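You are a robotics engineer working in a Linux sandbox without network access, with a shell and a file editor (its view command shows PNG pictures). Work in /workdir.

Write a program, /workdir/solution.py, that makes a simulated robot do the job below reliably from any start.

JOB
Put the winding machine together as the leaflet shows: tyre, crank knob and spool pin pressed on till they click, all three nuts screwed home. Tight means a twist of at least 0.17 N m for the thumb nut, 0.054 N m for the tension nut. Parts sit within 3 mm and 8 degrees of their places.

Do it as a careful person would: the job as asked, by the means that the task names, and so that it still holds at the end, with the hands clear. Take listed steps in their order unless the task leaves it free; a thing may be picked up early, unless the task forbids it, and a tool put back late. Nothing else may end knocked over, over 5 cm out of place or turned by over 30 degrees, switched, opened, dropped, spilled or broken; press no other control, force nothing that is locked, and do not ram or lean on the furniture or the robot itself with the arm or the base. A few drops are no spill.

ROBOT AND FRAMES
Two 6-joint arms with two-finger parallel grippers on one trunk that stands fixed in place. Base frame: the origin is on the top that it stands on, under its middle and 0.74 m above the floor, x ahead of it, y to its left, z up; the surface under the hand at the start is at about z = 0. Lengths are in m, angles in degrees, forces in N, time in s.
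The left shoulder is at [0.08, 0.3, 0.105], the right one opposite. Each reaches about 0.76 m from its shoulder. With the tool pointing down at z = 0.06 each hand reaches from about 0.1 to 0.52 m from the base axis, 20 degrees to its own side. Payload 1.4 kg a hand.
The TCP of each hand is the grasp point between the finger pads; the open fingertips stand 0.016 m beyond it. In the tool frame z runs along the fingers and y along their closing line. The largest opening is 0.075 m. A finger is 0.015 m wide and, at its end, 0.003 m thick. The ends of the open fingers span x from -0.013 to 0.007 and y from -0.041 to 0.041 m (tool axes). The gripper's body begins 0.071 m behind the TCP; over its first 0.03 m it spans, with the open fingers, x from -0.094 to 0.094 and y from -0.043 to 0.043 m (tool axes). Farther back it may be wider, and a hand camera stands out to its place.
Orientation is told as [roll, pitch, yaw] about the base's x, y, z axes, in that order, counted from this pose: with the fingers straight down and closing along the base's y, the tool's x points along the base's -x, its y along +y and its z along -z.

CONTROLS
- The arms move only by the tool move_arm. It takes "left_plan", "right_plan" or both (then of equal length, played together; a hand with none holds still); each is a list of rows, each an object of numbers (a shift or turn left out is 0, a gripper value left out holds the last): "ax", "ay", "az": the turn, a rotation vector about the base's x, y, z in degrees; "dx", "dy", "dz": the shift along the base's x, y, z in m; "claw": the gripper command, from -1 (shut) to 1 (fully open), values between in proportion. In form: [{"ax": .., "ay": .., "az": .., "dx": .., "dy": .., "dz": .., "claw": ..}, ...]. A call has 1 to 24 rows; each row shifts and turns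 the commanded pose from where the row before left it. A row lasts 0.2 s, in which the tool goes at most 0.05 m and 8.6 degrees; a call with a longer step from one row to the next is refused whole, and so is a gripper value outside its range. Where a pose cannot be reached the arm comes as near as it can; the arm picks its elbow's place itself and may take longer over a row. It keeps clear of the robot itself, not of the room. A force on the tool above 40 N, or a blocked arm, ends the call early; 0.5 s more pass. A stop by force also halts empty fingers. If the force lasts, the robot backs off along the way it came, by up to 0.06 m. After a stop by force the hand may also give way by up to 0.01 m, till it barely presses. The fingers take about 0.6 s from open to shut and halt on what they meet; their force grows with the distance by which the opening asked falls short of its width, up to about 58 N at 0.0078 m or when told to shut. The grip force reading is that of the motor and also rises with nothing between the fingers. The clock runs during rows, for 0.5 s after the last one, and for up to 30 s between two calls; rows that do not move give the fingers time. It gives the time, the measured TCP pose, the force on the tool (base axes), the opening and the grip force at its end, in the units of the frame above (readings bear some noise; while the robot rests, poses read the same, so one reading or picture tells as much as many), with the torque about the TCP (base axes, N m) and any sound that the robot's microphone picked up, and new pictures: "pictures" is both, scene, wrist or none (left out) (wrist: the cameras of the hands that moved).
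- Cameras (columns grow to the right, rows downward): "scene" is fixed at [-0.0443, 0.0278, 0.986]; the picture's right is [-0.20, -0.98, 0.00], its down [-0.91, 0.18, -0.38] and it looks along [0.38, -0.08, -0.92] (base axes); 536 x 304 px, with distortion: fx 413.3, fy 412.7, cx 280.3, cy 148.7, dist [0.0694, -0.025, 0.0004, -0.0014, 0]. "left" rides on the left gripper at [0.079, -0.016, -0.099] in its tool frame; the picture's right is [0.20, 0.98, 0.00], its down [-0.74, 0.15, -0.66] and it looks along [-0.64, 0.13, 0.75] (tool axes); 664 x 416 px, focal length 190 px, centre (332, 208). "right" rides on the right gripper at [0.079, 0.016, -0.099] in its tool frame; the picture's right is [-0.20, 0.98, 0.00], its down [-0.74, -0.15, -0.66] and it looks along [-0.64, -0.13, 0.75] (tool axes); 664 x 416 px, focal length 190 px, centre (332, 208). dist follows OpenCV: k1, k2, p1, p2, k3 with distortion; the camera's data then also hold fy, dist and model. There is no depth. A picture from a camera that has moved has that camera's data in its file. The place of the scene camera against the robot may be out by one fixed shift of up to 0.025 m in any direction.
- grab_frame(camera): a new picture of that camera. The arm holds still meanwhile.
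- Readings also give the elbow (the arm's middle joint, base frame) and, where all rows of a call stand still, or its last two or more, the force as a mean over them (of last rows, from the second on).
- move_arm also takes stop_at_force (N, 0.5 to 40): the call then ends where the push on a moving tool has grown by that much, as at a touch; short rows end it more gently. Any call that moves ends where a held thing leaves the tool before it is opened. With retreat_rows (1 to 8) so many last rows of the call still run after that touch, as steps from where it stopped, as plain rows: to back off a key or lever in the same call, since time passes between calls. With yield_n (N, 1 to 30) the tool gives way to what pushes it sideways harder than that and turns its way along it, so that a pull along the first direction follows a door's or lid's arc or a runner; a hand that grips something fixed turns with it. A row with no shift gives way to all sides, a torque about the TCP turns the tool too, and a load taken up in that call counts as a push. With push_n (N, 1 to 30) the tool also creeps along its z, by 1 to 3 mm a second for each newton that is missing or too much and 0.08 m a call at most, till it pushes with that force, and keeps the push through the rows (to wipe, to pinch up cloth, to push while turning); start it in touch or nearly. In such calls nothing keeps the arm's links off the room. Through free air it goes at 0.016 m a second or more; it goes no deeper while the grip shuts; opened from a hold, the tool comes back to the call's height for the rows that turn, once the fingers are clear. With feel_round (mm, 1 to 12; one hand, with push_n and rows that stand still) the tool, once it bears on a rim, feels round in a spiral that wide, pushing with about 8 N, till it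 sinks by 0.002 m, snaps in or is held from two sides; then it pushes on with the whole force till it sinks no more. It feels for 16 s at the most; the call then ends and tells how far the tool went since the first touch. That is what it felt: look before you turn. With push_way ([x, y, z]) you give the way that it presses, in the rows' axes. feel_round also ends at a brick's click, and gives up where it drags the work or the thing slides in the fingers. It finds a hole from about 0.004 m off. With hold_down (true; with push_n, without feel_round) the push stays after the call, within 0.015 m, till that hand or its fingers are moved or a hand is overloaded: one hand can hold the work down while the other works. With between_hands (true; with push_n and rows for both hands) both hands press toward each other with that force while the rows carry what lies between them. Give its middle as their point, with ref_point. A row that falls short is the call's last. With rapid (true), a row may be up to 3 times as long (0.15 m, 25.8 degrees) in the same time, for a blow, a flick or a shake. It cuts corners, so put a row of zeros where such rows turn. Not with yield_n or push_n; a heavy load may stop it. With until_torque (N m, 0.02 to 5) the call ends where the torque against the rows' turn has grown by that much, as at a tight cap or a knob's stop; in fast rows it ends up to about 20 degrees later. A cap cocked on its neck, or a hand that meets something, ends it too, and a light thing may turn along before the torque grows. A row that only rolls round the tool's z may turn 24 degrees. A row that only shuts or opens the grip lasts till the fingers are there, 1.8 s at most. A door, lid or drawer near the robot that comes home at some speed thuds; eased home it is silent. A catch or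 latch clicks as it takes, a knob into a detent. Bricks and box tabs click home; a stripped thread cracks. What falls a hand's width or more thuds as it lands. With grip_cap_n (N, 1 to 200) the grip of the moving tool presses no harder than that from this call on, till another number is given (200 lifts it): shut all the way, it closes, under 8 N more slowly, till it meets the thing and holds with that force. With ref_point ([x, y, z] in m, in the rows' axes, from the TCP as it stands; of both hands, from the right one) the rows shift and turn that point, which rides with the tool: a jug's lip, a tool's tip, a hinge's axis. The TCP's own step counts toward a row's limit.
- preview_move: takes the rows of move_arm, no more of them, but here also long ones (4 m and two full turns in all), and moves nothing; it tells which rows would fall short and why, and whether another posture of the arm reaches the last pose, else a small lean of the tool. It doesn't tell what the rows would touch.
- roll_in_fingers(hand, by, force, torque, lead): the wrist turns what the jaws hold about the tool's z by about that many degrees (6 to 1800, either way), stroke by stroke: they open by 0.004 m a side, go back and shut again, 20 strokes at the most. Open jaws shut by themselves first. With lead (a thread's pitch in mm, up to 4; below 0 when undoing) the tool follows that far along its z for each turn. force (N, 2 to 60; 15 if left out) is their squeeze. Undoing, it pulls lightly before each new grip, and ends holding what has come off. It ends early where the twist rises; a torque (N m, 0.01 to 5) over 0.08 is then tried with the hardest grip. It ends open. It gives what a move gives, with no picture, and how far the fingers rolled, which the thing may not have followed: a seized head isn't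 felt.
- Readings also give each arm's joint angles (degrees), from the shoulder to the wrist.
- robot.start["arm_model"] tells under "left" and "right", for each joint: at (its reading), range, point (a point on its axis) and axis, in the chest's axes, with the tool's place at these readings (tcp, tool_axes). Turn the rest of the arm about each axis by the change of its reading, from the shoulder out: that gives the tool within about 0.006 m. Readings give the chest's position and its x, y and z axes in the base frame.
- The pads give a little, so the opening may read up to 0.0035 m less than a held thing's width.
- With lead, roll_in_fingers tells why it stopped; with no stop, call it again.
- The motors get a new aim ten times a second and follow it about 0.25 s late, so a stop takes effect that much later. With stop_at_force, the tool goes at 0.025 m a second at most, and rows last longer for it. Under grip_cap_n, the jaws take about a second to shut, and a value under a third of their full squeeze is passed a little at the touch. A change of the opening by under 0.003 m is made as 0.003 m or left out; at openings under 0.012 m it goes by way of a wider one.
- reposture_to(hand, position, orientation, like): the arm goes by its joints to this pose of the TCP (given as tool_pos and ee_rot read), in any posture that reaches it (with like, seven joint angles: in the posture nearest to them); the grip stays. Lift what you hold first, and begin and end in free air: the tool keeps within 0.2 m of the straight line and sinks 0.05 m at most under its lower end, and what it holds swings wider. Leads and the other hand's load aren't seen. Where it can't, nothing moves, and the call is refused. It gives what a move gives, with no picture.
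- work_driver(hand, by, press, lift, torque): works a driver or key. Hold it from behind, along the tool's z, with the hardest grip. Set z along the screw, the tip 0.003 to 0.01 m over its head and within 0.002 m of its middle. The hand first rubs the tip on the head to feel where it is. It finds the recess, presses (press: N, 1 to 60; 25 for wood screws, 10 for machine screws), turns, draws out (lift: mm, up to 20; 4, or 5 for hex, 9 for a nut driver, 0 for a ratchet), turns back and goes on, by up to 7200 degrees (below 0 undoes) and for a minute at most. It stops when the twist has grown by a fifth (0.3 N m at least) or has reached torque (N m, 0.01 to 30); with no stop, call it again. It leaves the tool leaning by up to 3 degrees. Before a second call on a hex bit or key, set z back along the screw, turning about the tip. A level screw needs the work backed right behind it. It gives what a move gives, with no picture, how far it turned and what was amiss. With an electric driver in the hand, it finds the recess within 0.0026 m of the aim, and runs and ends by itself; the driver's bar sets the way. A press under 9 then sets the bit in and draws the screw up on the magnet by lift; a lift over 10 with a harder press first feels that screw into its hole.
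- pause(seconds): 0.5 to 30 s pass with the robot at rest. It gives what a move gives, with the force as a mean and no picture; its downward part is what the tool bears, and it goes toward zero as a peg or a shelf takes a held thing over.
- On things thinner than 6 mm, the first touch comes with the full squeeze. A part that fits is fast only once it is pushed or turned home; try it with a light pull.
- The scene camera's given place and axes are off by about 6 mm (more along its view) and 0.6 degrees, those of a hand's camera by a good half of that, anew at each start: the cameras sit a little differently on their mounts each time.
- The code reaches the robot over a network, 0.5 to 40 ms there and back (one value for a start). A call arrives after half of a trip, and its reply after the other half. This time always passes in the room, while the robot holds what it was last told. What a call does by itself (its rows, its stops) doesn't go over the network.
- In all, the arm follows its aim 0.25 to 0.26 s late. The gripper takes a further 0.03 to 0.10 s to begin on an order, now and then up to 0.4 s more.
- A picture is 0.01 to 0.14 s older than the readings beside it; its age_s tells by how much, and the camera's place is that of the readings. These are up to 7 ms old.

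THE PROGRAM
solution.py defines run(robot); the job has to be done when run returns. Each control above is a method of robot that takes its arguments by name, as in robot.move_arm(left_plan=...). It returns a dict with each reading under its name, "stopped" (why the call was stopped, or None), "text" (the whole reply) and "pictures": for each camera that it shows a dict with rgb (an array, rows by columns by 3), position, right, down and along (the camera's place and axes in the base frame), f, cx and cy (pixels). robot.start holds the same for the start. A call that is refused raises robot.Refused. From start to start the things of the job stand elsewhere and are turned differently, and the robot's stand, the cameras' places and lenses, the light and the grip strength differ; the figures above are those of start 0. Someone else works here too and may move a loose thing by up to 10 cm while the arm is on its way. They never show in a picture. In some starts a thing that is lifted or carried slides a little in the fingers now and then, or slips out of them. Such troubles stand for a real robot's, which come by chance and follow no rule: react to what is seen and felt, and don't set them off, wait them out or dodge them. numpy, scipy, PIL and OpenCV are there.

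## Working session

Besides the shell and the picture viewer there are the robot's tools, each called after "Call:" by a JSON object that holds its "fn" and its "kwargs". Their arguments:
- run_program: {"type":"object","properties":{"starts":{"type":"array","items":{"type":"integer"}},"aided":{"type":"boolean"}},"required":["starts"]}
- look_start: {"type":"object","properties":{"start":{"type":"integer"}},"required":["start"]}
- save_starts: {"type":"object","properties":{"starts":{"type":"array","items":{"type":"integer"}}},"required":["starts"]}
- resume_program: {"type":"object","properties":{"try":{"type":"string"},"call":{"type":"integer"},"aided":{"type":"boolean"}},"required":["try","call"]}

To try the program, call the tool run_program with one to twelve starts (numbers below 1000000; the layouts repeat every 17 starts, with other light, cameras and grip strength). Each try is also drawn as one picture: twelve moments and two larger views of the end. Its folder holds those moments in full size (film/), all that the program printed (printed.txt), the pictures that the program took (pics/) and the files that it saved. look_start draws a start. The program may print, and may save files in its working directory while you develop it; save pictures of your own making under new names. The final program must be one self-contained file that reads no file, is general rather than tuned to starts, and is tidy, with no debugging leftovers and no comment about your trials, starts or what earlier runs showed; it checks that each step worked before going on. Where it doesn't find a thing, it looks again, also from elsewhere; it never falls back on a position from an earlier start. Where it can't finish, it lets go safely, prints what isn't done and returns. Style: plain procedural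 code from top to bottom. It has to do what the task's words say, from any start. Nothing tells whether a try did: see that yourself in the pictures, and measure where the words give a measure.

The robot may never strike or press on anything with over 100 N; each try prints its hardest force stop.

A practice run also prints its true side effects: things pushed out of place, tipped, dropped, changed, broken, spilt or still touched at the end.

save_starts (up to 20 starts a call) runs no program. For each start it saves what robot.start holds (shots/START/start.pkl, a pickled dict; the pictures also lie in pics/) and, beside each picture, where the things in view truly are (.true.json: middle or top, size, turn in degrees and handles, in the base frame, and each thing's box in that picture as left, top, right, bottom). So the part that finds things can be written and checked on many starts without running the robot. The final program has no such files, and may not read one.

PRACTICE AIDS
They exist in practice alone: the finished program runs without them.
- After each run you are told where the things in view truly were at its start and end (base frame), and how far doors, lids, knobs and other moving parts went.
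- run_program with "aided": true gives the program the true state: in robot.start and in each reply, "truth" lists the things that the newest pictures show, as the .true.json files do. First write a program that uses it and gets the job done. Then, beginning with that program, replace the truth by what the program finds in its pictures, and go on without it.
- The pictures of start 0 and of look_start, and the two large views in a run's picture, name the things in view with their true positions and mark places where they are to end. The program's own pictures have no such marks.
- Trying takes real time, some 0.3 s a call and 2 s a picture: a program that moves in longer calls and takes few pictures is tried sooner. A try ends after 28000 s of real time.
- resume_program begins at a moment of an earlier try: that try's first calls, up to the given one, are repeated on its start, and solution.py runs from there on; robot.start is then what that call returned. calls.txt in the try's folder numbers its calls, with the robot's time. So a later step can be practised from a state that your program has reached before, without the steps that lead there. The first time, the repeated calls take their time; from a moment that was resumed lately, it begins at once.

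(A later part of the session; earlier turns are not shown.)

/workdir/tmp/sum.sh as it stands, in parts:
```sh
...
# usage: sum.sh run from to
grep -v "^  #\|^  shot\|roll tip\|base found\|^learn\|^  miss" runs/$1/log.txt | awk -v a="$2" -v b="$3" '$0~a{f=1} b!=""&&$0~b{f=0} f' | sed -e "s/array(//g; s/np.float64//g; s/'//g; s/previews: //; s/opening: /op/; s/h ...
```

Call:
{"fn": "run_program", "kwargs": {"starts": [0,1,3,4,6,9,10,11,13,14,15,16], "aided": true}}

```text
start 0: the program did not end by itself; ended at 262 s after 453 calls; force stops 0; side effects: wind post is still touched; picture: runs/026_start0/film.png
truly, at the start (base frame, m): winding machine base middle [0.291, 0.002, 0.027], turned 171.0 degrees; winder spindle middle [0.354, 0.2, 0.029], turned -93.0 degrees; drive wheel middle [0.383, -0.184, 0.029], turned -102.0 degrees; spacer middle [0.492, -0.346, 0.008], turned 81.0 degrees; spacer middle [0.401, -0.282, 0.016], turned -31.0 degrees; bearing bar middle [0.449, -0.255, 0.017], turned -102.0 degrees; crank arm middle [0.305, -0.165, 0.016], turned -102.0 degrees; steel bobbin middle [0.165, 0.195, 0.006], turned -102.0 degrees; tension disc middle [0.36, 0.324, 0.016], turned -93.0 degrees; tension disc middle [0.357, 0.262, 0.016], turned -93.0 degrees; winder spool middle [0.404, 0.332, 0.028], turned 17.0 degrees; rubber tyre middle [0.29, 0.225, 0.011], turned -76.0 degrees; thumb nut middle [0.313, -0.301, 0.013], turned 9.0 degrees; thumb nut middle [0.342, -0.263, 0.013], turned 164.0 degrees; crank knob middle [0.159, 0.249, 0.008], turned 117.0 degrees; tension nut middle [0.403, 0.208, 0.013], turned -9.0 degrees
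truly, at the end (base frame, m): winding machine base middle [0.249, 0.004, 0.027], turned 168.0 degrees; winder spindle middle [0.354, 0.2, 0.029], turned -93.0 degrees; drive wheel middle [0.383, -0.184, 0.029], turned -102.0 degrees; spacer middle [0.492, -0.346, 0.008], turned 81.0 degrees; spacer middle [0.401, -0.282, 0.016], turned -31.0 degrees; bearing bar middle [0.449, -0.255, 0.017], turned -102.0 degrees; crank arm middle [0.305, -0.165, 0.016], turned -102.0 degrees; steel bobbin middle [0.165, 0.195, 0.006], turned -102.0 degrees; tension disc middle [0.36, 0.324, 0.016], turned -93.0 degrees; tension disc middle [0.357, 0.262, 0.016], turned -93.0 degrees; winder spool middle [0.404, 0.332, 0.028], turned 17.0 degrees; rubber tyre middle [0.29, 0.225, 0.011], turned -76.0 degrees; thumb nut middle [0.313, -0.301, 0.013], turned 9.0 degrees; thumb nut middle [0.342, -0.263, 0.013], turned 164.0 degrees; crank knob middle [0.159, 0.249, 0.008], turned 117.0 degrees; tension nut middle [0.403, 0.208, 0.013], turned -9.0 degrees

start 1: the program did not end by itself; ended at 291 s after 409 calls; force stops 0; side effects: none; picture: runs/026_start1/film.png
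truly, at the start (base frame, m): winding machine base middle [0.333, 0.016, 0.027], turned 153.0 degrees; winder spindle middle [0.136, 0.261, 0.023], turned -90.0 degrees; drive wheel middle [0.332, -0.206, 0.029], turned -79.0 degrees; spacer middle [0.241, -0.274, 0.016], turned 22.0 degrees; spacer middle [0.318, -0.301, 0.016], turned 65.0 degrees; bearing bar middle [0.421, -0.245, 0.017], turned -79.0 degrees; crank arm middle [0.249, -0.229, 0.016], turned 6.0 degrees; steel bobbin middle [0.26, 0.316, 0.012], turned 114.0 degrees; tension disc middle [0.364, 0.32, 0.016], turned -92.0 degrees; tension disc middle [0.361, 0.258, 0.016], turned -92.0 degrees; winder spool middle [0.41, 0.327, 0.028], turned 173.0 degrees; rubber tyre middle [0.349, 0.212, 0.011], turned 35.0 degrees; thumb nut middle [0.472, -0.257, 0.009], turned 28.0 degrees; thumb nut middle [0.37, -0.281, 0.013], turned -160.0 degrees; crank knob middle [0.323, 0.293, 0.014], turned 63.0 degrees; tension nut middle [0.456, 0.246, 0.013], turned 136.0 degrees
truly, at the end (base frame, m): winding machine base middle [0.247, 0.0, 0.027], turned 175.0 degrees; drive wheel middle [0.332, -0.206, 0.029], turned -79.0 degrees; spacer middle [0.241, -0.274, 0.016], turned 22.0 degrees; spacer middle [0.318, -0.301, 0.016], turned 65.0 degrees; bearing bar middle [0.421, -0.245, 0.017], turned -79.0 degrees; crank arm middle [0.249, -0.229, 0.016], turned 6.0 degrees; steel bobbin middle [0.26, 0.317, 0.012], turned 114.0 degrees; tension disc middle [0.363, 0.32, 0.016], turned -92.0 degrees; tension disc middle [0.361, 0.258, 0.016], turned -92.0 degrees; winder spool middle [0.41, 0.328, 0.028], turned 173.0 degrees; rubber tyre middle [0.349, 0.213, 0.011], turned 35.0 degrees; thumb nut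 middle [0.472, -0.257, 0.009], turned 28.0 degrees; thumb nut middle [0.37, -0.281, 0.013], turned -160.0 degrees; crank knob middle [0.323, 0.294, 0.014], turned 63.0 degrees; tension nut middle [0.455, 0.247, 0.013], turned 136.0 degrees; spool pin middle [0.29, 0.235, 0.035], turned -1.0 degrees

start 3: the program ran to its end; ended at 158 s after 219 calls; force stops 0; side effects: none; picture: runs/026_start3/film.png
truly, at the start (base frame, m): winding machine base middle [0.349, 0.076, 0.027], turned -6.0 degrees; winder spindle middle [0.153, 0.263, 0.023], turned -143.0 degrees; drive wheel middle [0.352, -0.135, 0.029], turned -90.0 degrees; spacer middle [0.301, -0.288, 0.016], turned 123.0 degrees; spacer middle [0.362, -0.224, 0.016], turned -111.0 degrees; bearing bar middle [0.432, -0.19, 0.017], turned -90.0 degrees; crank arm middle [0.272, -0.133, 0.016], turned -90.0 degrees; tension disc middle [0.347, 0.362, 0.016], turned -90.0 degrees; tension disc middle [0.347, 0.3, 0.016], turned -90.0 degrees; winder spool middle [0.426, 0.378, 0.028], turned 22.0 degrees; rubber tyre middle [0.301, 0.383, 0.011], turned -152.0 degrees; thumb nut middle [0.247, -0.286, 0.013], turned -27.0 degrees; thumb nut middle [0.214, -0.129, 0.007], turned 123.0 degrees; crank knob middle [0.278, 0.321, 0.014], turned 158.0 degrees; tension nut middle [0.448, 0.261, 0.013], turned -179.0 degrees; spool pin middle [0.322, 0.232, 0.013], turned -26.0 degrees
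truly, at the end (base frame, m): winding machine base middle [0.248, 0.039, 0.027], turned -18.0 degrees; winder spindle middle [0.153, 0.263, 0.023], turned -143.0 degrees; drive wheel middle [0.352, -0.135, 0.029], turned -90.0 degrees; spacer middle [0.301, -0.288, 0.016], turned 123.0 degrees; spacer middle [0.362, -0.224, 0.016], turned -111.0 degrees; bearing bar middle [0.432, -0.19, 0.017], turned -90.0 degrees; crank arm middle [0.272, -0.133, 0.016], turned -90.0 degrees; winder spool middle [0.426, 0.378, 0.028], turned 22.0 degrees; thumb nut middle [0.247, -0.286, 0.013], turned -27.0 degrees; thumb nut middle [0.214, -0.129, 0.007], turned 123.0 degrees; tension nut middle [0.448, 0.261, 0.013], turned -179.0 degrees; spool pin middle [0.313, 0.062, 0.043], turned 27.0 degrees; spindle tray middle [0.347, 0.3, 0.009], turned -90.0 degrees; wheel tray middle [0.348, -0.19, 0.007], turned -90.0 degrees; winder leaflet middle [0.617, 0.007, 0.133], turned -90.0 degrees

start 4: the program did not end by itself; ended at 262 s after 458 calls; force stops 0; side effects: none; picture: runs/026_start4/film.png
truly, at the start (base frame, m): winding machine base middle [0.366, 0.12, 0.027], turned -176.0 degrees; winder spindle middle [0.304, 0.426, 0.029], turned -67.0 degrees; drive wheel middle [0.352, -0.09, 0.029], turned -90.0 degrees; spacer middle [0.215, -0.146, 0.01], turned 45.0 degrees; spacer middle [0.285, -0.095, 0.016], turned -141.0 degrees; bearing bar middle [0.432, -0.145, 0.017], turned -90.0 degrees; crank arm middle [0.24, -0.227, 0.016], turned 94.0 degrees; steel bobbin middle [0.186, 0.39, 0.006], turned 91.0 degrees; tension disc middle [0.354, 0.405, 0.016], turned -92.0 degrees; tension disc middle [0.352, 0.343, 0.016], turned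 -92.0 degrees; winder spool middle [0.247, 0.267, 0.028], turned 96.0 degrees; rubber tyre middle [0.296, 0.29, 0.011], turned 7.0 degrees; thumb nut middle [0.328, -0.169, 0.013], turned -98.0 degrees; thumb nut middle [0.311, -0.228, 0.013], turned -123.0 degrees; crank knob middle [0.296, 0.331, 0.014], turned -148.0 degrees; tension nut middle [0.453, 0.301, 0.013], turned -129.0 degrees
truly, at the end (base frame, m): winding machine base middle [0.217, 0.037, 0.027], turned -162.0 degrees; drive wheel middle [0.352, -0.09, 0.029], turned -90.0 degrees; spacer middle [0.215, -0.146, 0.01], turned 45.0 degrees; spacer middle [0.285, -0.095, 0.016], turned -141.0 degrees; bearing bar middle [0.432, -0.145, 0.017], turned -90.0 degrees; crank arm middle [0.24, -0.227, 0.016], turned 94.0 degrees; steel bobbin middle [0.186, 0.39, 0.006], turned 91.0 degrees; tension disc middle [0.354, 0.405, 0.016], turned -92.0 degrees; winder spool middle [0.247, 0.267, 0.028], turned 96.0 degrees; rubber tyre middle [0.296, 0.29, 0.011], turned 7.0 degrees; thumb nut middle [0.328, -0.169, 0.013], turned -98.0 degrees; thumb nut middle [0.311, -0.228, 0.013], turned -123.0 degrees; crank knob middle [0.297, 0.329, 0.014], turned -65.0 degrees; tension nut middle [0.453, 0.301, 0.013], turned -129.0 degrees; spool pin middle [0.295, 0.184, 0.007], turned 149.0 degrees; spindle tray middle [0.352, 0.343, 0.009], turned -92.0 degrees

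start 6: the program ran to its end; ended at 172 s after 238 calls; force stops 0; side effects: none; picture: runs/026_start6/film.png
truly, at the start (base frame, m): winding machine base middle [0.389, 0.024, 0.027], turned 16.0 degrees; winder spindle middle [0.365, 0.186, 0.029], turned -88.0 degrees; drive wheel middle [0.321, -0.214, 0.029], turned -85.0 degrees; spacer middle [0.233, -0.201, 0.016], turned -23.0 degrees; spacer middle [0.364, -0.123, 0.01], turned -156.0 degrees; bearing bar middle [0.406, -0.263, 0.017], turned -85.0 degrees; crank arm middle [0.35, -0.334, 0.016], turned 30.0 degrees; steel bobbin middle [0.275, 0.24, 0.012], turned 71.0 degrees; tension disc middle [0.361, 0.31, 0.016], turned -88.0 degrees; tension disc middle [0.363, 0.248, 0.016], turned -88.0 degrees; winder spool middle [0.439, 0.313, 0.028], turned -88.0 degrees; rubber tyre middle [0.151, 0.247, 0.005], turned -173.0 degrees; thumb nut middle [0.474, -0.283, 0.007], turned -81.0 degrees; thumb nut middle [0.255, -0.331, 0.013], turned -50.0 degrees; crank knob middle [0.163, 0.32, 0.008], turned -168.0 degrees; tension nut middle [0.271, 0.172, 0.013], turned 61.0 degrees
truly, at the end (base frame, m): winding machine base middle [0.222, 0.015, 0.027], turned -63.0 degrees; winder spindle middle [0.365, 0.186, 0.029], turned -88.0 degrees; drive wheel middle [0.321, -0.214, 0.029], turned -85.0 degrees; spacer middle [0.233, -0.201, 0.016], turned -23.0 degrees; spacer middle [0.364, -0.123, 0.01], turned -156.0 degrees; bearing bar middle [0.406, -0.263, 0.017], turned -85.0 degrees; crank arm middle [0.35, -0.334, 0.016], turned 30.0 degrees; steel bobbin middle [0.275, 0.24, 0.012], turned 71.0 degrees; tension disc middle [0.361, 0.31, 0.016], turned -88.0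 degrees; tension disc middle [0.363, 0.248, 0.016], turned -88.0 degrees; winder spool middle [0.439, 0.313, 0.028], turned -88.0 degrees; rubber tyre middle [0.151, 0.247, 0.005], turned -173.0 degrees; thumb nut middle [0.474, -0.283, 0.007], turned -81.0 degrees; thumb nut middle [0.255, -0.331, 0.013], turned -50.0 degrees; crank knob middle [0.163, 0.32, 0.008], turned -168.0 degrees; tension nut middle [0.271, 0.172, 0.013], turned 61.0 degrees

start 9: the program ran to its end; ended at 178 s after 223 calls; force stops 0; side effects: none; picture: runs/026_start9/film.png
truly, at the start (base frame, m): winding machine base middle [0.299, 0.013, 0.027], turned 150.0 degrees; winder spindle middle [0.361, 0.185, 0.029], turned -87.0 degrees; drive wheel middle [0.337, -0.168, 0.029], turned 55.0 degrees; spacer middle [0.322, -0.259, 0.016], turned -5.0 degrees; spacer middle [0.386, -0.278, 0.016], turned 104.0 degrees; bearing bar middle [0.432, -0.231, 0.017], turned -86.0 degrees; crank arm middle [0.248, -0.209, 0.016], turned -58.0 degrees; steel bobbin middle [0.139, 0.244, 0.006], turned -136.0 degrees; tension disc middle [0.355, 0.309, 0.016], turned -87.0 degrees; tension disc middle [0.358, 0.247, 0.016], turned -87.0 degrees; winder spool middle [0.454, 0.324, 0.028], turned 118.0 degrees; rubber tyre middle [0.136, 0.199, 0.005], turned 87.0 degrees; thumb nut middle [0.284, -0.262, 0.013], turned -86.0 degrees; thumb nut middle [0.294, -0.309, 0.013], turned -33.0 degrees; crank knob middle [0.172, 0.31, 0.008], turned 136.0 degrees; tension nut middle [0.266, 0.159, 0.013], turned 24.0 degrees
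truly, at the end (base frame, m): winding machine base middle [0.256, 0.001, 0.027], turned 161.0 degrees; winder spindle middle [0.361, 0.185, 0.029], turned -87.0 degrees; drive wheel middle [0.337, -0.168, 0.029], turned 55.0 degrees; spacer middle [0.322, -0.259, 0.016], turned -5.0 degrees; spacer middle [0.386, -0.278, 0.016], turned 104.0 degrees; bearing bar middle [0.432, -0.231, 0.017], turned -86.0 degrees; crank arm middle [0.248, -0.209, 0.016], turned -58.0 degrees; tension disc middle [0.355, 0.309, 0.016], turned -87.0 degrees; tension disc middle [0.358, 0.247, 0.016], turned -87.0 degrees; winder spool middle [0.454, 0.324, 0.028], turned 118.0 degrees; thumb nut middle [0.284, -0.262, 0.013], turned -86.0 degrees; thumb nut middle [0.294, -0.309, 0.013], turned -33.0 degrees; tension nut middle [0.266, 0.159, 0.013], turned 24.0 degrees; spool pin middle [0.19, -0.021, 0.043], turned -164.0 degrees; wheel tray middle [0.347, -0.237, 0.007], turned -86.0 degrees; spindle tray middle [0.358, 0.247, 0.009], turned -87.0 degrees

start 10: the program did not end by itself; ended at 326 s after 467 calls; force stops 0; side effects: none; picture: runs/026_start10/film.png
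truly, at the start (base frame, m): winding machine base middle [0.285, 0.134, 0.027], turned 10.0 degrees; winder spindle middle [0.151, 0.301, 0.023], turned -145.0 degrees; drive wheel middle [0.37, -0.125, 0.029], turned -100.0 degrees; spacer middle [0.28, -0.252, 0.016], turned -117.0 degrees; spacer middle [0.309, -0.095, 0.016], turned -99.0 degrees; bearing bar middle [0.44, -0.193, 0.017], turned -100.0 degrees; crank arm middle [0.289, -0.155, 0.016], turned -93.0 degrees; steel bobbin middle [0.254, 0.4, 0.012], turned 45.0 degrees; tension disc middle [0.356, 0.399, 0.016], turned -92.0 degrees; tension disc middle [0.355, 0.337, 0.016], turned -92.0 degrees; winder spool middle [0.434, 0.381, 0.028], turned 20.0 degrees; rubber tyre middle [0.196, 0.407, 0.005], turned 99.0 degrees; thumb nut middle [0.218, -0.202, 0.007], turned -23.0 degrees; thumb nut middle [0.324, -0.202, 0.013], turned 65.0 degrees; crank knob middle [0.302, 0.415, 0.014], turned 31.0 degrees; tension nut middle [0.397, 0.258, 0.013], turned -27.0 degrees
truly, at the end (base frame, m): winding machine base middle [0.232, 0.066, 0.027], turned -31.0 degrees; winder spindle middle [0.151, 0.301, 0.023], turned -145.0 degrees; drive wheel middle [0.37, -0.125, 0.029], turned -100.0 degrees; spacer middle [0.28, -0.252, 0.016], turned -117.0 degrees; spacer middle [0.309, -0.095, 0.016], turned -99.0 degrees; bearing bar middle [0.44, -0.193, 0.017], turned -100.0 degrees; crank arm middle [0.289, -0.155, 0.016], turned -93.0 degrees; steel bobbin middle [0.254, 0.4, 0.012], turned 45.0 degrees; tension disc middle [0.356, 0.399, 0.016], turned -92.0 degrees; tension disc middle [0.355, 0.337, 0.016], turned -92.0 degrees; winder spool middle [0.434, 0.381, 0.028], turned 20.0 degrees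; thumb nut middle [0.218, -0.202, 0.007], turned -23.0 degrees; thumb nut middle [0.324, -0.202, 0.013], turned 65.0 degrees; crank knob middle [0.302, 0.416, 0.014], turned 110.0 degrees; tension nut middle [0.39, 0.256, 0.013], turned -29.0 degrees; spool pin middle [0.389, 0.314, 0.013], turned 49.0 degrees

start 11: the program ran to its end; ended at 208 s after 241 calls; force stops 0; side effects: none; picture: runs/026_start11/film.png
truly, at the start (base frame, m): winding machine base middle [0.341, 0.016, 0.027], turned 24.0 degrees; winder spindle middle [0.216, 0.329, 0.023], turned -155.0 degrees; drive wheel middle [0.34, -0.201, 0.029], turned -83.0 degrees; spacer middle [0.253, -0.324, 0.016], turned -8.0 degrees; spacer middle [0.423, -0.391, 0.008], turned 15.0 degrees; bearing bar middle [0.426, -0.246, 0.017], turned -83.0 degrees; crank arm middle [0.238, -0.214, 0.016], turned 67.0 degrees; steel bobbin middle [0.249, 0.27, 0.012], turned -41.0 degrees; tension disc middle [0.347, 0.312, 0.016], turned -90.0 degrees; tension disc middle [0.347, 0.25, 0.016], turned -90.0 degrees; winder spool middle [0.392, 0.31, 0.028], turned -180.0 degrees; rubber tyre middle [0.114, 0.194, 0.005], turned -54.0 degrees; thumb nut middle [0.383, -0.282, 0.013], turned 30.0 degrees; thumb nut middle [0.333, -0.336, 0.013], turned -142.0 degrees; crank knob middle [0.303, 0.272, 0.014], turned 63.0 degrees; tension nut middle [0.399, 0.255, 0.013], turned -88.0 degrees
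truly, at the end (base frame, m): winding machine base middle [0.236, 0.044, 0.027], turned -25.0 degrees; winder spindle middle [0.216, 0.329, 0.023], turned -155.0 degrees; drive wheel middle [0.34, -0.201, 0.029], turned -83.0 degrees; spacer middle [0.253, -0.324, 0.016], turned -8.0 degrees; spacer middle [0.423, -0.391, 0.008], turned 15.0 degrees; bearing bar middle [0.426, -0.246, 0.017], turned -83.0 degrees; crank arm middle [0.238, -0.214, 0.016], turned 67.0 degrees; steel bobbin middle [0.249, 0.27, 0.012], turned -41.0 degrees; tension disc middle [0.347, 0.312, 0.016], turned -90.0 degrees; tension disc middle [0.347, 0.25, 0.016], turned -90.0 degrees; winder spool middle [0.392, 0.31, 0.028], turned -180.0 degrees; thumb nut middle [0.383, -0.282, 0.013], turned 30.0 degrees; thumb nut middle [0.333, -0.336, 0.013], turned -142.0 degrees; crank knob middle [0.303, 0.272, 0.014], turned 63.0 degrees; tension nut middle [0.399, 0.255, 0.013], turned -88.0 degrees; spool pin middle [0.304, 0.058, 0.043], turned -36.0 degrees

start 13: the program did not end by itself; ended at 357 s after 284 calls; force stops 0; side effects: wind post is still touched; picture: runs/026_start13/film.png
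truly, at the start (base frame, m): winding machine base middle [0.342, -0.028, 0.027], turned 160.0 degrees; winder spindle middle [0.357, 0.144, 0.029], turned -175.0 degrees; drive wheel middle [0.356, -0.218, 0.029], turned -88.0 degrees; spacer middle [0.336, -0.287, 0.016], turned -178.0 degrees; spacer middle [0.251, -0.37, 0.016], turned -155.0 degrees; bearing bar middle [0.438, -0.27, 0.017], turned -88.0 degrees; steel bobbin middle [0.159, 0.285, 0.006], turned -44.0 degrees; tension disc middle [0.353, 0.276, 0.016], turned -92.0 degrees; tension disc middle [0.35, 0.214, 0.016], turned -92.0 degrees; winder spool middle [0.45, 0.289, 0.028], turned -174.0 degrees; rubber tyre middle [0.31, 0.161, 0.011], turned -119.0 degrees; thumb nut middle [0.289, -0.296, 0.013], turned -88.0 degrees; thumb nut middle [0.352, -0.325, 0.013], turned 140.0 degrees; crank knob middle [0.22, 0.23, 0.008], turned 163.0 degrees; tension nut middle [0.449, 0.218, 0.013], turned 136.0 degrees; spool pin middle [0.397, 0.261, 0.013], turned -48.0 degrees
truly, at the end (base frame, m): winding machine base middle [0.239, 0.01, 0.027], turned 172.0 degrees; winder spindle middle [0.358, 0.143, 0.029], turned -175.0 degrees; drive wheel middle [0.356, -0.218, 0.029], turned -88.0 degrees; spacer middle [0.336, -0.287, 0.016], turned -178.0 degrees; spacer middle [0.251, -0.37, 0.016], turned -155.0 degrees; bearing bar middle [0.438, -0.27, 0.017], turned -88.0 degrees; crank arm middle [0.276, -0.219, 0.016], turned -88.0 degrees; steel bobbin middle [0.159, 0.285, 0.006], turned -44.0 degrees; tension disc middle [0.353, 0.275, 0.016], turned -93.0 degrees; tension disc middle [0.351, 0.213, 0.016], turned -93.0 degrees; winder spool middle [0.451, 0.288, 0.028], turned -174.0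 degrees; thumb nut middle [0.289, -0.296, 0.013], turned -88.0 degrees; thumb nut middle [0.352, -0.325, 0.013], turned 140.0 degrees; crank knob middle [0.22, 0.23, 0.008], turned 163.0 degrees; tension nut middle [0.45, 0.217, 0.013], turned 136.0 degrees; spool pin middle [0.178, -0.033, 0.05], turned 37.0 degrees

start 14: the program did not end by itself; ended at 316 s after 511 calls; force stops 0; side effects: wind post is still touched; picture: runs/026_start14/film.png
truly, at the start (base frame, m): winding machine base middle [0.239, -0.089, 0.027], turned -28.0 degrees; winder spindle middle [0.214, 0.161, 0.029], turned 30.0 degrees; drive wheel middle [0.281, -0.284, 0.029], turned -88.0 degrees; spacer middle [0.321, -0.413, 0.016], turned -154.0 degrees; bearing bar middle [0.363, -0.335, 0.017], turned -88.0 degrees; crank arm middle [0.205, -0.325, 0.016], turned -13.0 degrees; steel bobbin middle [0.302, 0.11, 0.012], turned 126.0 degrees; tension disc middle [0.297, 0.212, 0.016], turned -90.0 degrees; tension disc middle [0.297, 0.15, 0.016], turned -90.0 degrees; winder spool middle [0.375, 0.212, 0.028], turned -90.0 degrees; rubber tyre middle [0.084, 0.155, 0.005], turned 155.0 degrees; thumb nut middle [0.295, -0.368, 0.013], turned 60.0 degrees; crank knob middle [0.139, 0.119, 0.008], turned 173.0 degrees; tension nut middle [0.343, 0.088, 0.013], turned -165.0 degrees; spool pin middle [0.202, 0.081, 0.015], turned 154.0 degrees; wheel tray middle [0.278, -0.339, 0.007], turned -88.0 degrees
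truly, at the end (base frame, m): winding machine base middle [0.235, 0.039, 0.027], turned -18.0 degrees; winder spindle middle [0.238, 0.227, 0.029], turned 15.0 degrees; drive wheel middle [0.281, -0.284, 0.029], turned -88.0 degrees; spacer middle [0.174, -0.433, 0.016], turned 154.0 degrees; spacer middle [0.321, -0.413, 0.016], turned -154.0 degrees; bearing bar middle [0.363, -0.335, 0.017], turned -88.0 degrees; crank arm middle [0.205, -0.325, 0.016], turned -13.0 degrees; steel bobbin middle [0.31, 0.156, 0.012], turned 110.0 degrees; tension disc middle [0.346, 0.244, 0.013], turned -74.0 degrees; tension disc middle [0.316, 0.197, 0.016], turned -105.0 degrees; winder spool middle [0.407, 0.236, 0.028], turned -106.0 degrees; rubber tyre middle [0.084, 0.155, 0.005], turned 155.0 degrees; thumb nut middle [0.295, -0.368, 0.013], turned 60.0 degrees; thumb nut middle [0.245, -0.381, 0.013], turned 52.0 degrees; crank knob middle [0.145, 0.142, 0.008], turned 23.0 degrees; tension nut middle [0.343, 0.125, 0.013], turned 179.0 degrees

start 15: the program did not end by itself; ended at 261 s after 567 calls; force stops 0; side effects: wind post is still touched; picture: runs/026_start15/film.png
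truly, at the start (base frame, m): winding machine base middle [0.378, -0.039, 0.027], turned -24.0 degrees; winder spindle middle [0.215, 0.171, 0.023], turned 78.0 degrees; drive wheel middle [0.352, -0.24, 0.029], turned -90.0 degrees; spacer middle [0.476, -0.314, 0.01], turned 147.0 degrees; spacer middle [0.289, -0.246, 0.016], turned 66.0 degrees; bearing bar middle [0.432, -0.295, 0.017], turned -90.0 degrees; crank arm middle [0.246, -0.211, 0.016], turned -107.0 degrees; steel bobbin middle [0.301, 0.264, 0.012], turned 73.0 degrees; tension disc middle [0.347, 0.262, 0.016], turned -90.0 degrees; tension disc middle [0.347, 0.2, 0.016], turned -90.0 degrees; winder spool middle [0.405, 0.262, 0.028], turned -13.0 degrees; rubber tyre middle [0.3, 0.15, 0.011], turned -118.0 degrees; thumb nut middle [0.244, -0.307, 0.013], turned 139.0 degrees; thumb nut middle [0.254, -0.38, 0.013], turned 96.0 degrees; crank knob middle [0.135, 0.17, 0.008], turned 158.0 degrees; tension nut middle [0.478, 0.215, 0.009], turned -153.0 degrees
truly, at the end (base frame, m): winding machine base middle [0.182, 0.001, 0.027], turned -76.0 degrees; winder spindle middle [0.215, 0.171, 0.023], turned 78.0 degrees; drive wheel middle [0.352, -0.24, 0.029], turned -90.0 degrees; spacer middle [0.476, -0.314, 0.01], turned 147.0 degrees; spacer middle [0.289, -0.246, 0.016], turned 66.0 degrees; bearing bar middle [0.432, -0.295, 0.017], turned -90.0 degrees; crank arm middle [0.246, -0.211, 0.016], turned -107.0 degrees; steel bobbin middle [0.309, 0.266, 0.012], turned 72.0 degrees; tension disc middle [0.354, 0.263, 0.016], turned -91.0 degrees; tension disc middle [0.343, 0.204, 0.019], turned -106.0 degrees; winder spool middle [0.411, 0.264, 0.028], turned -16.0 degrees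; rubber tyre middle [0.305, 0.152, 0.011], turned -119.0 degrees; thumb nut middle [0.244, -0.307, 0.013], turned 139.0 degrees; thumb nut middle [0.254, -0.38, 0.013], turned 96.0 degrees; crank knob middle [0.135, 0.17, 0.008], turned 158.0 degrees; tension nut middle [0.483, 0.216, 0.01], turned -147.0 degrees

start 16: the program ran to its end; ended at 185 s after 234 calls; force stops 0; side effects: none; picture: runs/026_start16/film.png
truly, at the start (base frame, m): winding machine base middle [0.299, -0.01, 0.027], turned 5.0 degrees; winder spindle middle [0.162, 0.244, 0.023], turned 96.0 degrees; drive wheel middle [0.352, -0.19, 0.029], turned -90.0 degrees; spacer middle [0.219, -0.348, 0.01], turned -67.0 degrees; spacer middle [0.473, -0.369, 0.01], turned -9.0 degrees; bearing bar middle [0.432, -0.245, 0.017], turned -90.0 degrees; crank arm middle [0.386, -0.332, 0.016], turned -111.0 degrees; steel bobbin middle [0.277, 0.324, 0.012], turned -85.0 degrees; tension disc middle [0.352, 0.33, 0.016], turned -85.0 degrees; tension disc middle [0.357, 0.268, 0.016], turned -85.0 degrees; winder spool middle [0.43, 0.337, 0.028], turned -85.0 degrees; rubber tyre middle [0.154, 0.302, 0.005], turned -81.0 degrees; thumb nut middle [0.282, -0.265, 0.013], turned -90.0 degrees; thumb nut middle [0.261, -0.32, 0.013], turned -54.0 degrees; crank knob middle [0.264, 0.193, 0.014], turned -81.0 degrees; tension nut middle [0.458, 0.191, 0.013], turned -44.0 degrees
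truly, at the end (base frame, m): winding machine base middle [0.235, 0.054, 0.027], turned -18.0 degrees; winder spindle middle [0.162, 0.244, 0.023], turned 96.0 degrees; drive wheel middle [0.352, -0.19, 0.029], turned -90.0 degrees; spacer middle [0.219, -0.348, 0.01], turned -67.0 degrees; spacer middle [0.473, -0.369, 0.01], turned -9.0 degrees; bearing bar middle [0.432, -0.245, 0.017], turned -90.0 degrees; crank arm middle [0.386, -0.332, 0.016], turned -111.0 degrees; winder spool middle [0.43, 0.336, 0.028], turned -85.0 degrees; thumb nut middle [0.282, -0.265, 0.013], turned -90.0 degrees; thumb nut middle [0.261, -0.32, 0.013], turned -54.0 degrees; crank knob middle [0.264, 0.193, 0.014], turned -80.0 degrees; tension nut middle [0.458, 0.191, 0.013], turned -44.0 degrees; spool pin middle [0.299, 0.077, 0.043], turned -4.0 degrees; spindle tray middle [0.357, 0.268, 0.009], turned -85.0 degrees; wheel tray middle [0.347, -0.245, 0.007], turned -90.0 degrees; winder leaflet middle [0.618, -0.033, 0.133], turned -86.0 degrees
```

```bash
cd /workdir; for s in 0 1 3 4 6 9 10 11 13 14 15 16; do echo "== $s"; awk '/===== spool pin/,0' runs/026_start$s/log.txt | grep -E "^TRY|first push|PRESS|feel_round|^PICK|NOT PI|^LOOK|^SEEK|^REST|LOST" | sed -e "s/array(//g; s/np.float64//g; s/'//g; s/  */ /g; s/push_way: \[[^]]*\]//; s/T\[[^]]*\]//; s/previews: //; s/opening: /op/; s/hover: /hv/; s/direct: /d/" | sed -E 's/([0-9]\.[0-9]{2})[0-9]+/\1/g' | cut -c1-260 | awk '/^TRY/{f=1} f||/^PICK|NOT PI/' | head -12; done
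```

```text
== 0
PICK spool pin merit 0.67 [1.7 1. 1. ] {cost: 3.6, d0.0, lean: 100.0, op19.9, hv29.4, room: 4.5, rise: 0.4, elbow: 147.3, 1.0} yaw 9
PICK spool pin merit 0.67 [-0.1 0.9 -0.3] {cost: 3.9, d0.0, lean: 100.0, op19.9, hv29.4, room: 4.5, rise: -0.1, elbow: 106.6, 3.0} yaw -123
PICK spool pin merit 0.68 [-0.4 0. -0.2] {cost: 3.9, d0.0, lean: 100.0, op19.9, hv29.4, room: 4.5, rise: -0.1, elbow: 111.4, 3.0} yaw -126
== 1
PICK spool pin merit 0.68 [1. 0.9 0.3] {cost: 4.5, d0.0, lean: 120.0, op14.9, hv34.5, room: 2.1, rise: 0.2, elbow: 204.7, 2.0} yaw 16
PICK spool pin merit 0.61 [-0.1 -1.3 1.3] {cost: 3.5, d0.0, lean: 100.0, op19.9, hv29.4, room: 4.5, rise: 0.3, elbow: 126.7, 1.0} yaw -38
PICK spool pin merit 0.62 [0.1 2.4 1. ] {cost: 4.8, d0.0, lean: 55.0, op19.9, hv26.5, room: 1.6, rise: 0.2, elbow: 84.3, 5.0} yaw -170
NOT PICKED spool pin False
PICK spool pin merit 0.63 [-0. 2.9 0.1] {cost: 3.9, d0.0, lean: 100.0, op19.9, hv29.4, room: 4.5, rise: 0.0, elbow: 106.3, 3.0} yaw -171
PICK spool pin merit 0.34 [ 0.6 -0.2 0.6] {cost: 3.6, d0.0, lean: -55.0, op19.9, hv29.7, room: 4.5, rise: -0.0, elbow: 84.3, 3.0} yaw 51
== 3
PICK spool pin merit 0.66 [ 0.5 -1.1 -1.1] {cost: 3.7, d0.0, lean: 100.0, op19.9, hv29.4, room: 4.5, rise: -0.2, elbow: 141.4, 1.0} yaw 26
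PICK spool pin merit 0.61 [ 0.6 -0.9 -0.7] {cost: 2.7, d0.0, lean: -55.0, op19.9, hv31.3, room: 4.5, rise: 0.1, elbow: 94.9, 1.0} yaw 52
PICK spool pin merit 0.48 [ 1. -0.2 0.1] {cost: 0.0, d1.0, lean: 0.0, op33.8, hv45.0, room: 4.5, rise: 0.3, elbow: 96.4, 1.0} yaw -36
TRY spool pin (0, -2.5) start [-0.7 -0.1 0.4 -0. 0.1 -0. ]
 first push to 7.9
 #85 t144.0 l n12 d[0. 0. 0.] {push_n: 22, , feel_round: 4}-> p[308.8 59.1 41.2] F[ 0 -2 12]  w18.7 g53 the left tool went since the first touch: [0.0, -0.00, -0.00]
 PRESS 7.87 7.06 0
TRY spool pin (0, 0) start [-0.2 -0.5 0.1 0.1 0.4 -0.2]
 first push to 6.9
 #93 t155.3 l n12 d[0. 0. 0.] {push_n: 22, , feel_round: 4}-> p[310.9 61.4 34.3] F[0 0 1]  w18.7 g53 stopped in row 12 (left hand): it sank and bears again, or is held from two sides; the commanded pose is now the measured one the left tool went since the firs
 PRESS 6.91 0.50 1
== 4
PICK spool pin merit 0.30 [-0.1 1.3 0.6] {cost: 5.3, d0.0, lean: 95.0, op19.9, hv29.9, room: 4.5, rise: 0.3, elbow: 202.2, 7.0} yaw 132
PICK spool pin merit 0.27 [0.2 0.4 0.1] {cost: 3.9, d0.0, lean: 100.0, op19.9, hv29.4, room: 4.5, rise: -0.1, elbow: 148.7, 3.0} yaw -145
PICK spool pin merit 0.32 [ 0.3 -0.1 0.6] {cost: 3.9, d0.0, lean: 100.0, op19.9, hv29.4, room: 4.5, rise: 0.3, elbow: 131.0, 3.0} yaw -146
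== 6
PICK spool pin merit 0.61 [0.7 0.1 1.3] {cost: 3.7, d0.0, lean: 100.0, op19.9, hv29.4, room: 4.5, rise: 0.4, elbow: 204.6, 1.0} yaw 40
PICK spool pin merit 0.50 [-0.5 -0.6 0.3] {cost: 2.8, d0.0, lean: -55.0, op19.9, hv31.3, room: 4.5, rise: 0.2, elbow: 214.7, 1.0} yaw 76
PICK spool pin merit 0.56 [ 0.5 -0.6 -0.4] {cost: 0.0, d1.0, lean: 0.0, op33.8, hv45.0, room: 4.5, rise: 2.5, elbow: 141.2, 1.0} yaw -10
TRY spool pin (-1.5, 0) start [-2.5 0.6 -0.3 0.2 0.5 -0.1]
 first push to 7.7
 #110 t170.1 l n12 d[0. 0. 0.] {push_n: 22, , feel_round: 4}-> p[274.3 -28.2 35.3] F[-1 0 1]  w18.9 g45 stopped in row 12 (left hand): it sank and bears again, or is held from two sides; the commanded pose is now the measured one the left tool went since the f
 PRESS 7.67 2.86 1
== 9
PICK spool pin merit 0.66 [-0.2 1.1 0.4] {cost: 3.8, d0.0, lean: 100.0, op19.9, hv29.4, room: 4.5, rise: 0.2, elbow: 220.9, 1.0} yaw -93
PICK spool pin merit 0.68 [ 0.6 -1.2 0.3] {cost: 3.5, d0.0, lean: 100.0, op19.9, hv29.4, room: 4.5, rise: 0.0, elbow: 74.9, 1.0} yaw -19
PICK spool pin merit 0.51 [ 0.5 -0.2 0.8] {cost: 2.7, d0.0, lean: -55.0, op19.9, hv31.3, room: 4.5, rise: 0.0, elbow: 98.9, 1.0} yaw 39
PICK spool pin merit 0.60 [ 0.5 -0. -0.3] {cost: 0.0, d1.0, lean: 0.0, op33.8, hv45.0, room: 4.5, rise: 1.7, elbow: 74.6, 1.0} yaw -21
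TRY spool pin (0, 0) start [ 0.1 -0. -1.2 0.3 0.1 0.1]
 first push to 4.5
 #98 t175.7 l n12 d[0. 0. 0.] {push_n: 22, , feel_round: 4}-> p[186.1 -28.8 33.8] F[0 0 1]  w18.7 g48 stopped in row 12 (left hand): it sank and bears again, or is held from two sides; the commanded pose is now the measured one the left tool went since the fir
 PRESS 4.46 -1.66 1
== 10
PICK spool pin merit 0.38 [ 4.4 4.8 -0. ] {cost: 4.7, d0.0, lean: 115.0, op19.9, hv28.4, room: -0.9, rise: -4.0, elbow: 176.6, 1.0} yaw -30
NOT PICKED spool pin False
PICK spool pin merit 0.38 [ 4.5 -5.2 -0. ] {cost: 5.1, d0.0, lean: 100.0, op19.9, hv25.1, room: 4.5, rise: 0.9, elbow: 179.5, 12.0} yaw -41
PICK spool pin merit 0.67 [-1. -0.5 1.7] {cost: 3.8, d0.0, lean: 100.0, op19.9, hv29.4, room: 4.5, rise: 0.2, elbow: 203.8, 1.0} yaw -82
PICK spool pin merit 0.18 [-4.4 -5.2 -0.2] {cost: 2.3, d0.0, lean: -45.0, op19.9, hv25.9, room: 4.5, rise: 2.9, elbow: 210.5, 1.0} yaw 86
NOT PICKED spool pin False
PICK spool pin merit 0.32 [-3.6 -4.4 0.5] {cost: 2.3, d0.0, lean: 45.0, op19.9, hv27.2, room: 4.5, rise: 3.8, elbow: 156.2, 2.0} yaw -92
NOT PICKED spool pin False
PICK spool pin merit 0.16 [-5.1 -5.3 0.4] {cost: 2.3, d0.0, lean: -45.0, op19.9, hv25.9, room: 4.5, rise: 3.5, elbow: 208.1, 1.0} yaw 87
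NOT PICKED spool pin False
PICK spool pin merit 0.25 [-5.2 -4.9 0.6] {cost: 3.3, d0.0, lean: 50.0, op19.9, hv26.6, room: 4.5, rise: 0.9, elbow: 194.9, 3.0} yaw -113
NOT PICKED spool pin False
== 11
PICK spool pin merit 0.65 [0.2 0.7 0.4] {cost: 3.9, d0.0, lean: 100.0, op14.9, hv29.4, room: 3.2, rise: 0.2, elbow: 218.9, 3.0} yaw -109
PICK spool pin merit 0.67 [ 0.4 -0.5 1.3] {cost: 3.5, d0.0, lean: 100.0, op19.9, hv29.4, room: 4.5, rise: 0.4, elbow: 70.8, 1.0} yaw -23
PICK spool pin merit 0.50 [-1.1 -0.2 0.2] {cost: 2.8, d0.0, lean: -55.0, op19.9, hv31.3, room: 2.5, rise: 0.3, elbow: 205.9, 1.0} yaw 73
PICK spool pin merit 0.60 [ 0.9 -0.8 0.1] {cost: 0.0, d1.0, lean: 0.0, op33.8, hv45.0, room: 4.5, rise: 0.6, elbow: 139.6, 1.0} yaw -15
TRY spool pin (0, 1.5) start [-0.5 -0.1 0.9 0. 0. -0.1]
 first push to 6.0
 #121 t204.9 l n12 d[0. 0. 0.] {push_n: 22, , feel_round: 4}-> p[302.9 60.4 32.2] F[0 0 1]  w18.8 g46 stopped in row 12 (left hand): it sank and bears again, or is held from two sides; the commanded pose is now the measured one the left tool went since the fir
 PRESS 5.96 0.16 1
== 13
PICK spool pin merit 0.60 [ 2.6 -0.1 0.8] {cost: 3.7, d0.0, lean: 100.0, op19.9, hv29.4, room: 4.5, rise: 0.1, elbow: 143.1, 1.0} yaw -50
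PICK spool pin merit 0.52 [ 0.8 0.6 -0.5] {cost: 2.7, d0.0, lean: -55.0, op19.9, hv31.3, room: 4.5, rise: 3.9, elbow: 178.9, 1.0} yaw -73
PICK spool pin merit 0.64 [ 0.2 -0.1 -0.9] {cost: 0.0, d1.0, lean: 0.0, op33.8, hv45.0, room: 4.5, rise: 4.0, elbow: 72.0, 1.0} yaw -22
TRY spool pin (0, -1.5) start [ 0.3 0.8 -0.1 0. 0. -0.1]
 first push to 10.4
 #91 t153.3 l n12 d[0. 0. 0.] {push_n: 22, , feel_round: 4}-> p[188.3 -17.8 46.5] F[ 1 -4 12]  w18.6 g53 the left tool went since the first touch: [0.00, -0.00, 0.0]
 PRESS 10.36 9.81 0
TRY spool pin (0, 0) start [ 0.6 0.4 -0.2 0.1 -0.1 -0.2]
 first push to 10.1
 #102 t178.5 l n12 d[0. 0. 0.] {push_n: 22, , feel_round: 4}-> p[188.8 -17.6 46.2] F[ 1 -3 12]  w18.6 g53 the left tool went since the first touch: [0.00, -0.00, 0.0]
 PRESS 10.06 9.70 0
TRY spool pin (-1.3, 0) start [-0.2 0.3 0. 0.4 -0.2 0.2]
== 14
PICK spool pin merit 0.34 [-1.5 -2.9 0.8] {cost: 6.8, d0.0, lean: -80.0, op19.9, hv29.9, room: 4.5, rise: 0.2, elbow: 34.0, 10.0} yaw -41
NOT PICKED spool pin False
PICK spool pin merit 0.35 [-0.8 -4.1 0.7] {cost: 6.8, d0.0, lean: -80.0, op19.9, hv29.9, room: 4.5, rise: 0.2, elbow: 34.2, 12.0} yaw -41
NOT PICKED spool pin False
PICK spool pin merit 0.32 [-3.4 -5.1 1.2] {cost: 6.7, d0.0, lean: -90.0, op19.9, hv28.5, room: 1.9, rise: 0.3, elbow: 25.0, 13.0} yaw -38
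PICK spool pin merit 0.47 [ 1.8 -4.9 -0.5] {cost: 2.6, d0.0, lean: -55.0, op19.9, hv31.3, room: 4.5, rise: -0.2, elbow: 15.4, 1.0} yaw -28
NOT PICKED spool pin False
PICK spool pin merit 0.51 [ 6.1 -0.2 -0.7] {cost: 2.6, d0.0, lean: -55.0, op19.9, hv31.3, room: 4.5, rise: -0.5, elbow: 16.1, 1.0} yaw -31
NOT PICKED spool pin False
PICK spool pin merit 0.56 [ 3.4 1.9 -0.5] {cost: 6.0, d0.0, lean: -80.0, op19.9, hv28.6, room: 4.5, rise: -0.3, elbow: 42.7, 4.0} yaw -34
PICK spool pin merit 0.37 [ 5.6 -5.1 -0.8] {cost: 2.6, d0.0, lean: -55.0, op19.9, hv31.3, room: 4.5, rise: -0.3, elbow: 16.4, 1.0} yaw -16
NOT PICKED spool pin False
== 15
PICK spool pin merit 0.61 [ 2.2 -1.9 0.2] {cost: 4.8, d0.0, lean: -65.0, op19.9, hv28.7, room: 4.4, rise: 4.0, elbow: 181.2, 7.0} yaw -5
PICK spool pin merit 0.62 [ 1.8 -0.2 0.5] {cost: 2.5, d0.0, lean: -55.0, op19.9, hv30.6, room: 4.5, rise: 4.0, elbow: 33.9, 1.0} yaw -14
PICK spool pin merit 0.65 [ 1.5 -0.3 0.6] {cost: 2.5, d0.0, lean: -55.0, op19.9, hv30.6, room: 4.5, rise: 4.0, elbow: 11.9, 1.0} yaw -23
PICK spool pin merit 0.27 [4.9 0.7 0.7] {cost: 3.9, d0.0, lean: 120.0, op19.9, hv30.7, room: 2.3, rise: 0.2, elbow: 195.3, 3.0} yaw 35
PICK spool pin merit 0.38 [-0.8 -0.1 0.8] {cost: 4.2, d0.0, lean: -55.0, op19.9, hv29.2, room: 4.5, rise: 3.4, elbow: 100.4, 3.0} yaw -105
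== 16
PICK spool pin merit 0.67 [ 0.6 -0.3 -0. ] {cost: 3.7, d0.0, lean: 100.0, op19.9, hv29.4, room: 4.5, rise: 0.2, elbow: 206.9, 1.0} yaw 42
PICK spool pin merit 0.56 [-0.3 -0.7 -0. ] {cost: 3.1, d0.0, lean: -55.0, op19.9, hv30.6, room: 2.3, rise: -0.0, elbow: 91.4, 2.0} yaw 46
PICK spool pin merit 0.56 [ 0.7 0. -0.1] {cost: 0.0, d1.0, lean: 0.0, op33.8, hv45.0, room: 4.5, rise: 0.9, elbow: 74.5, 1.0} yaw -5
TRY spool pin (0, 2.5) start [-0.3 0.1 -1.1 0.2 0. -0.2]
 first push to 8.1
 #98 t169.8 l n12 d[0. 0. 0.] {push_n: 22, , feel_round: 4}-> p[307.8 78.8 43.7] F[ 1 -2 12]  w18.6 g53 the left tool went since the first touch: [0.00, 0.0, 0.0]
 PRESS 8.07 7.40 0
TRY spool pin (0, 0) start [-0.7 0.3 0.1 0.1 0.3 0.1]
 first push to 6.2
 #107 t181.8 l n12 d[0. 0. 0.] {push_n: 22, , feel_round: 4}-> p[302.3 80.6 36.5] F[ 0 -1 0]  w18.6 g53 stopped in row 12 (left hand): it sank and bears again, or is held from two sides; the commanded pose is now the measured one the left tool went since the f
 PRESS 6.18 0.60 1
```

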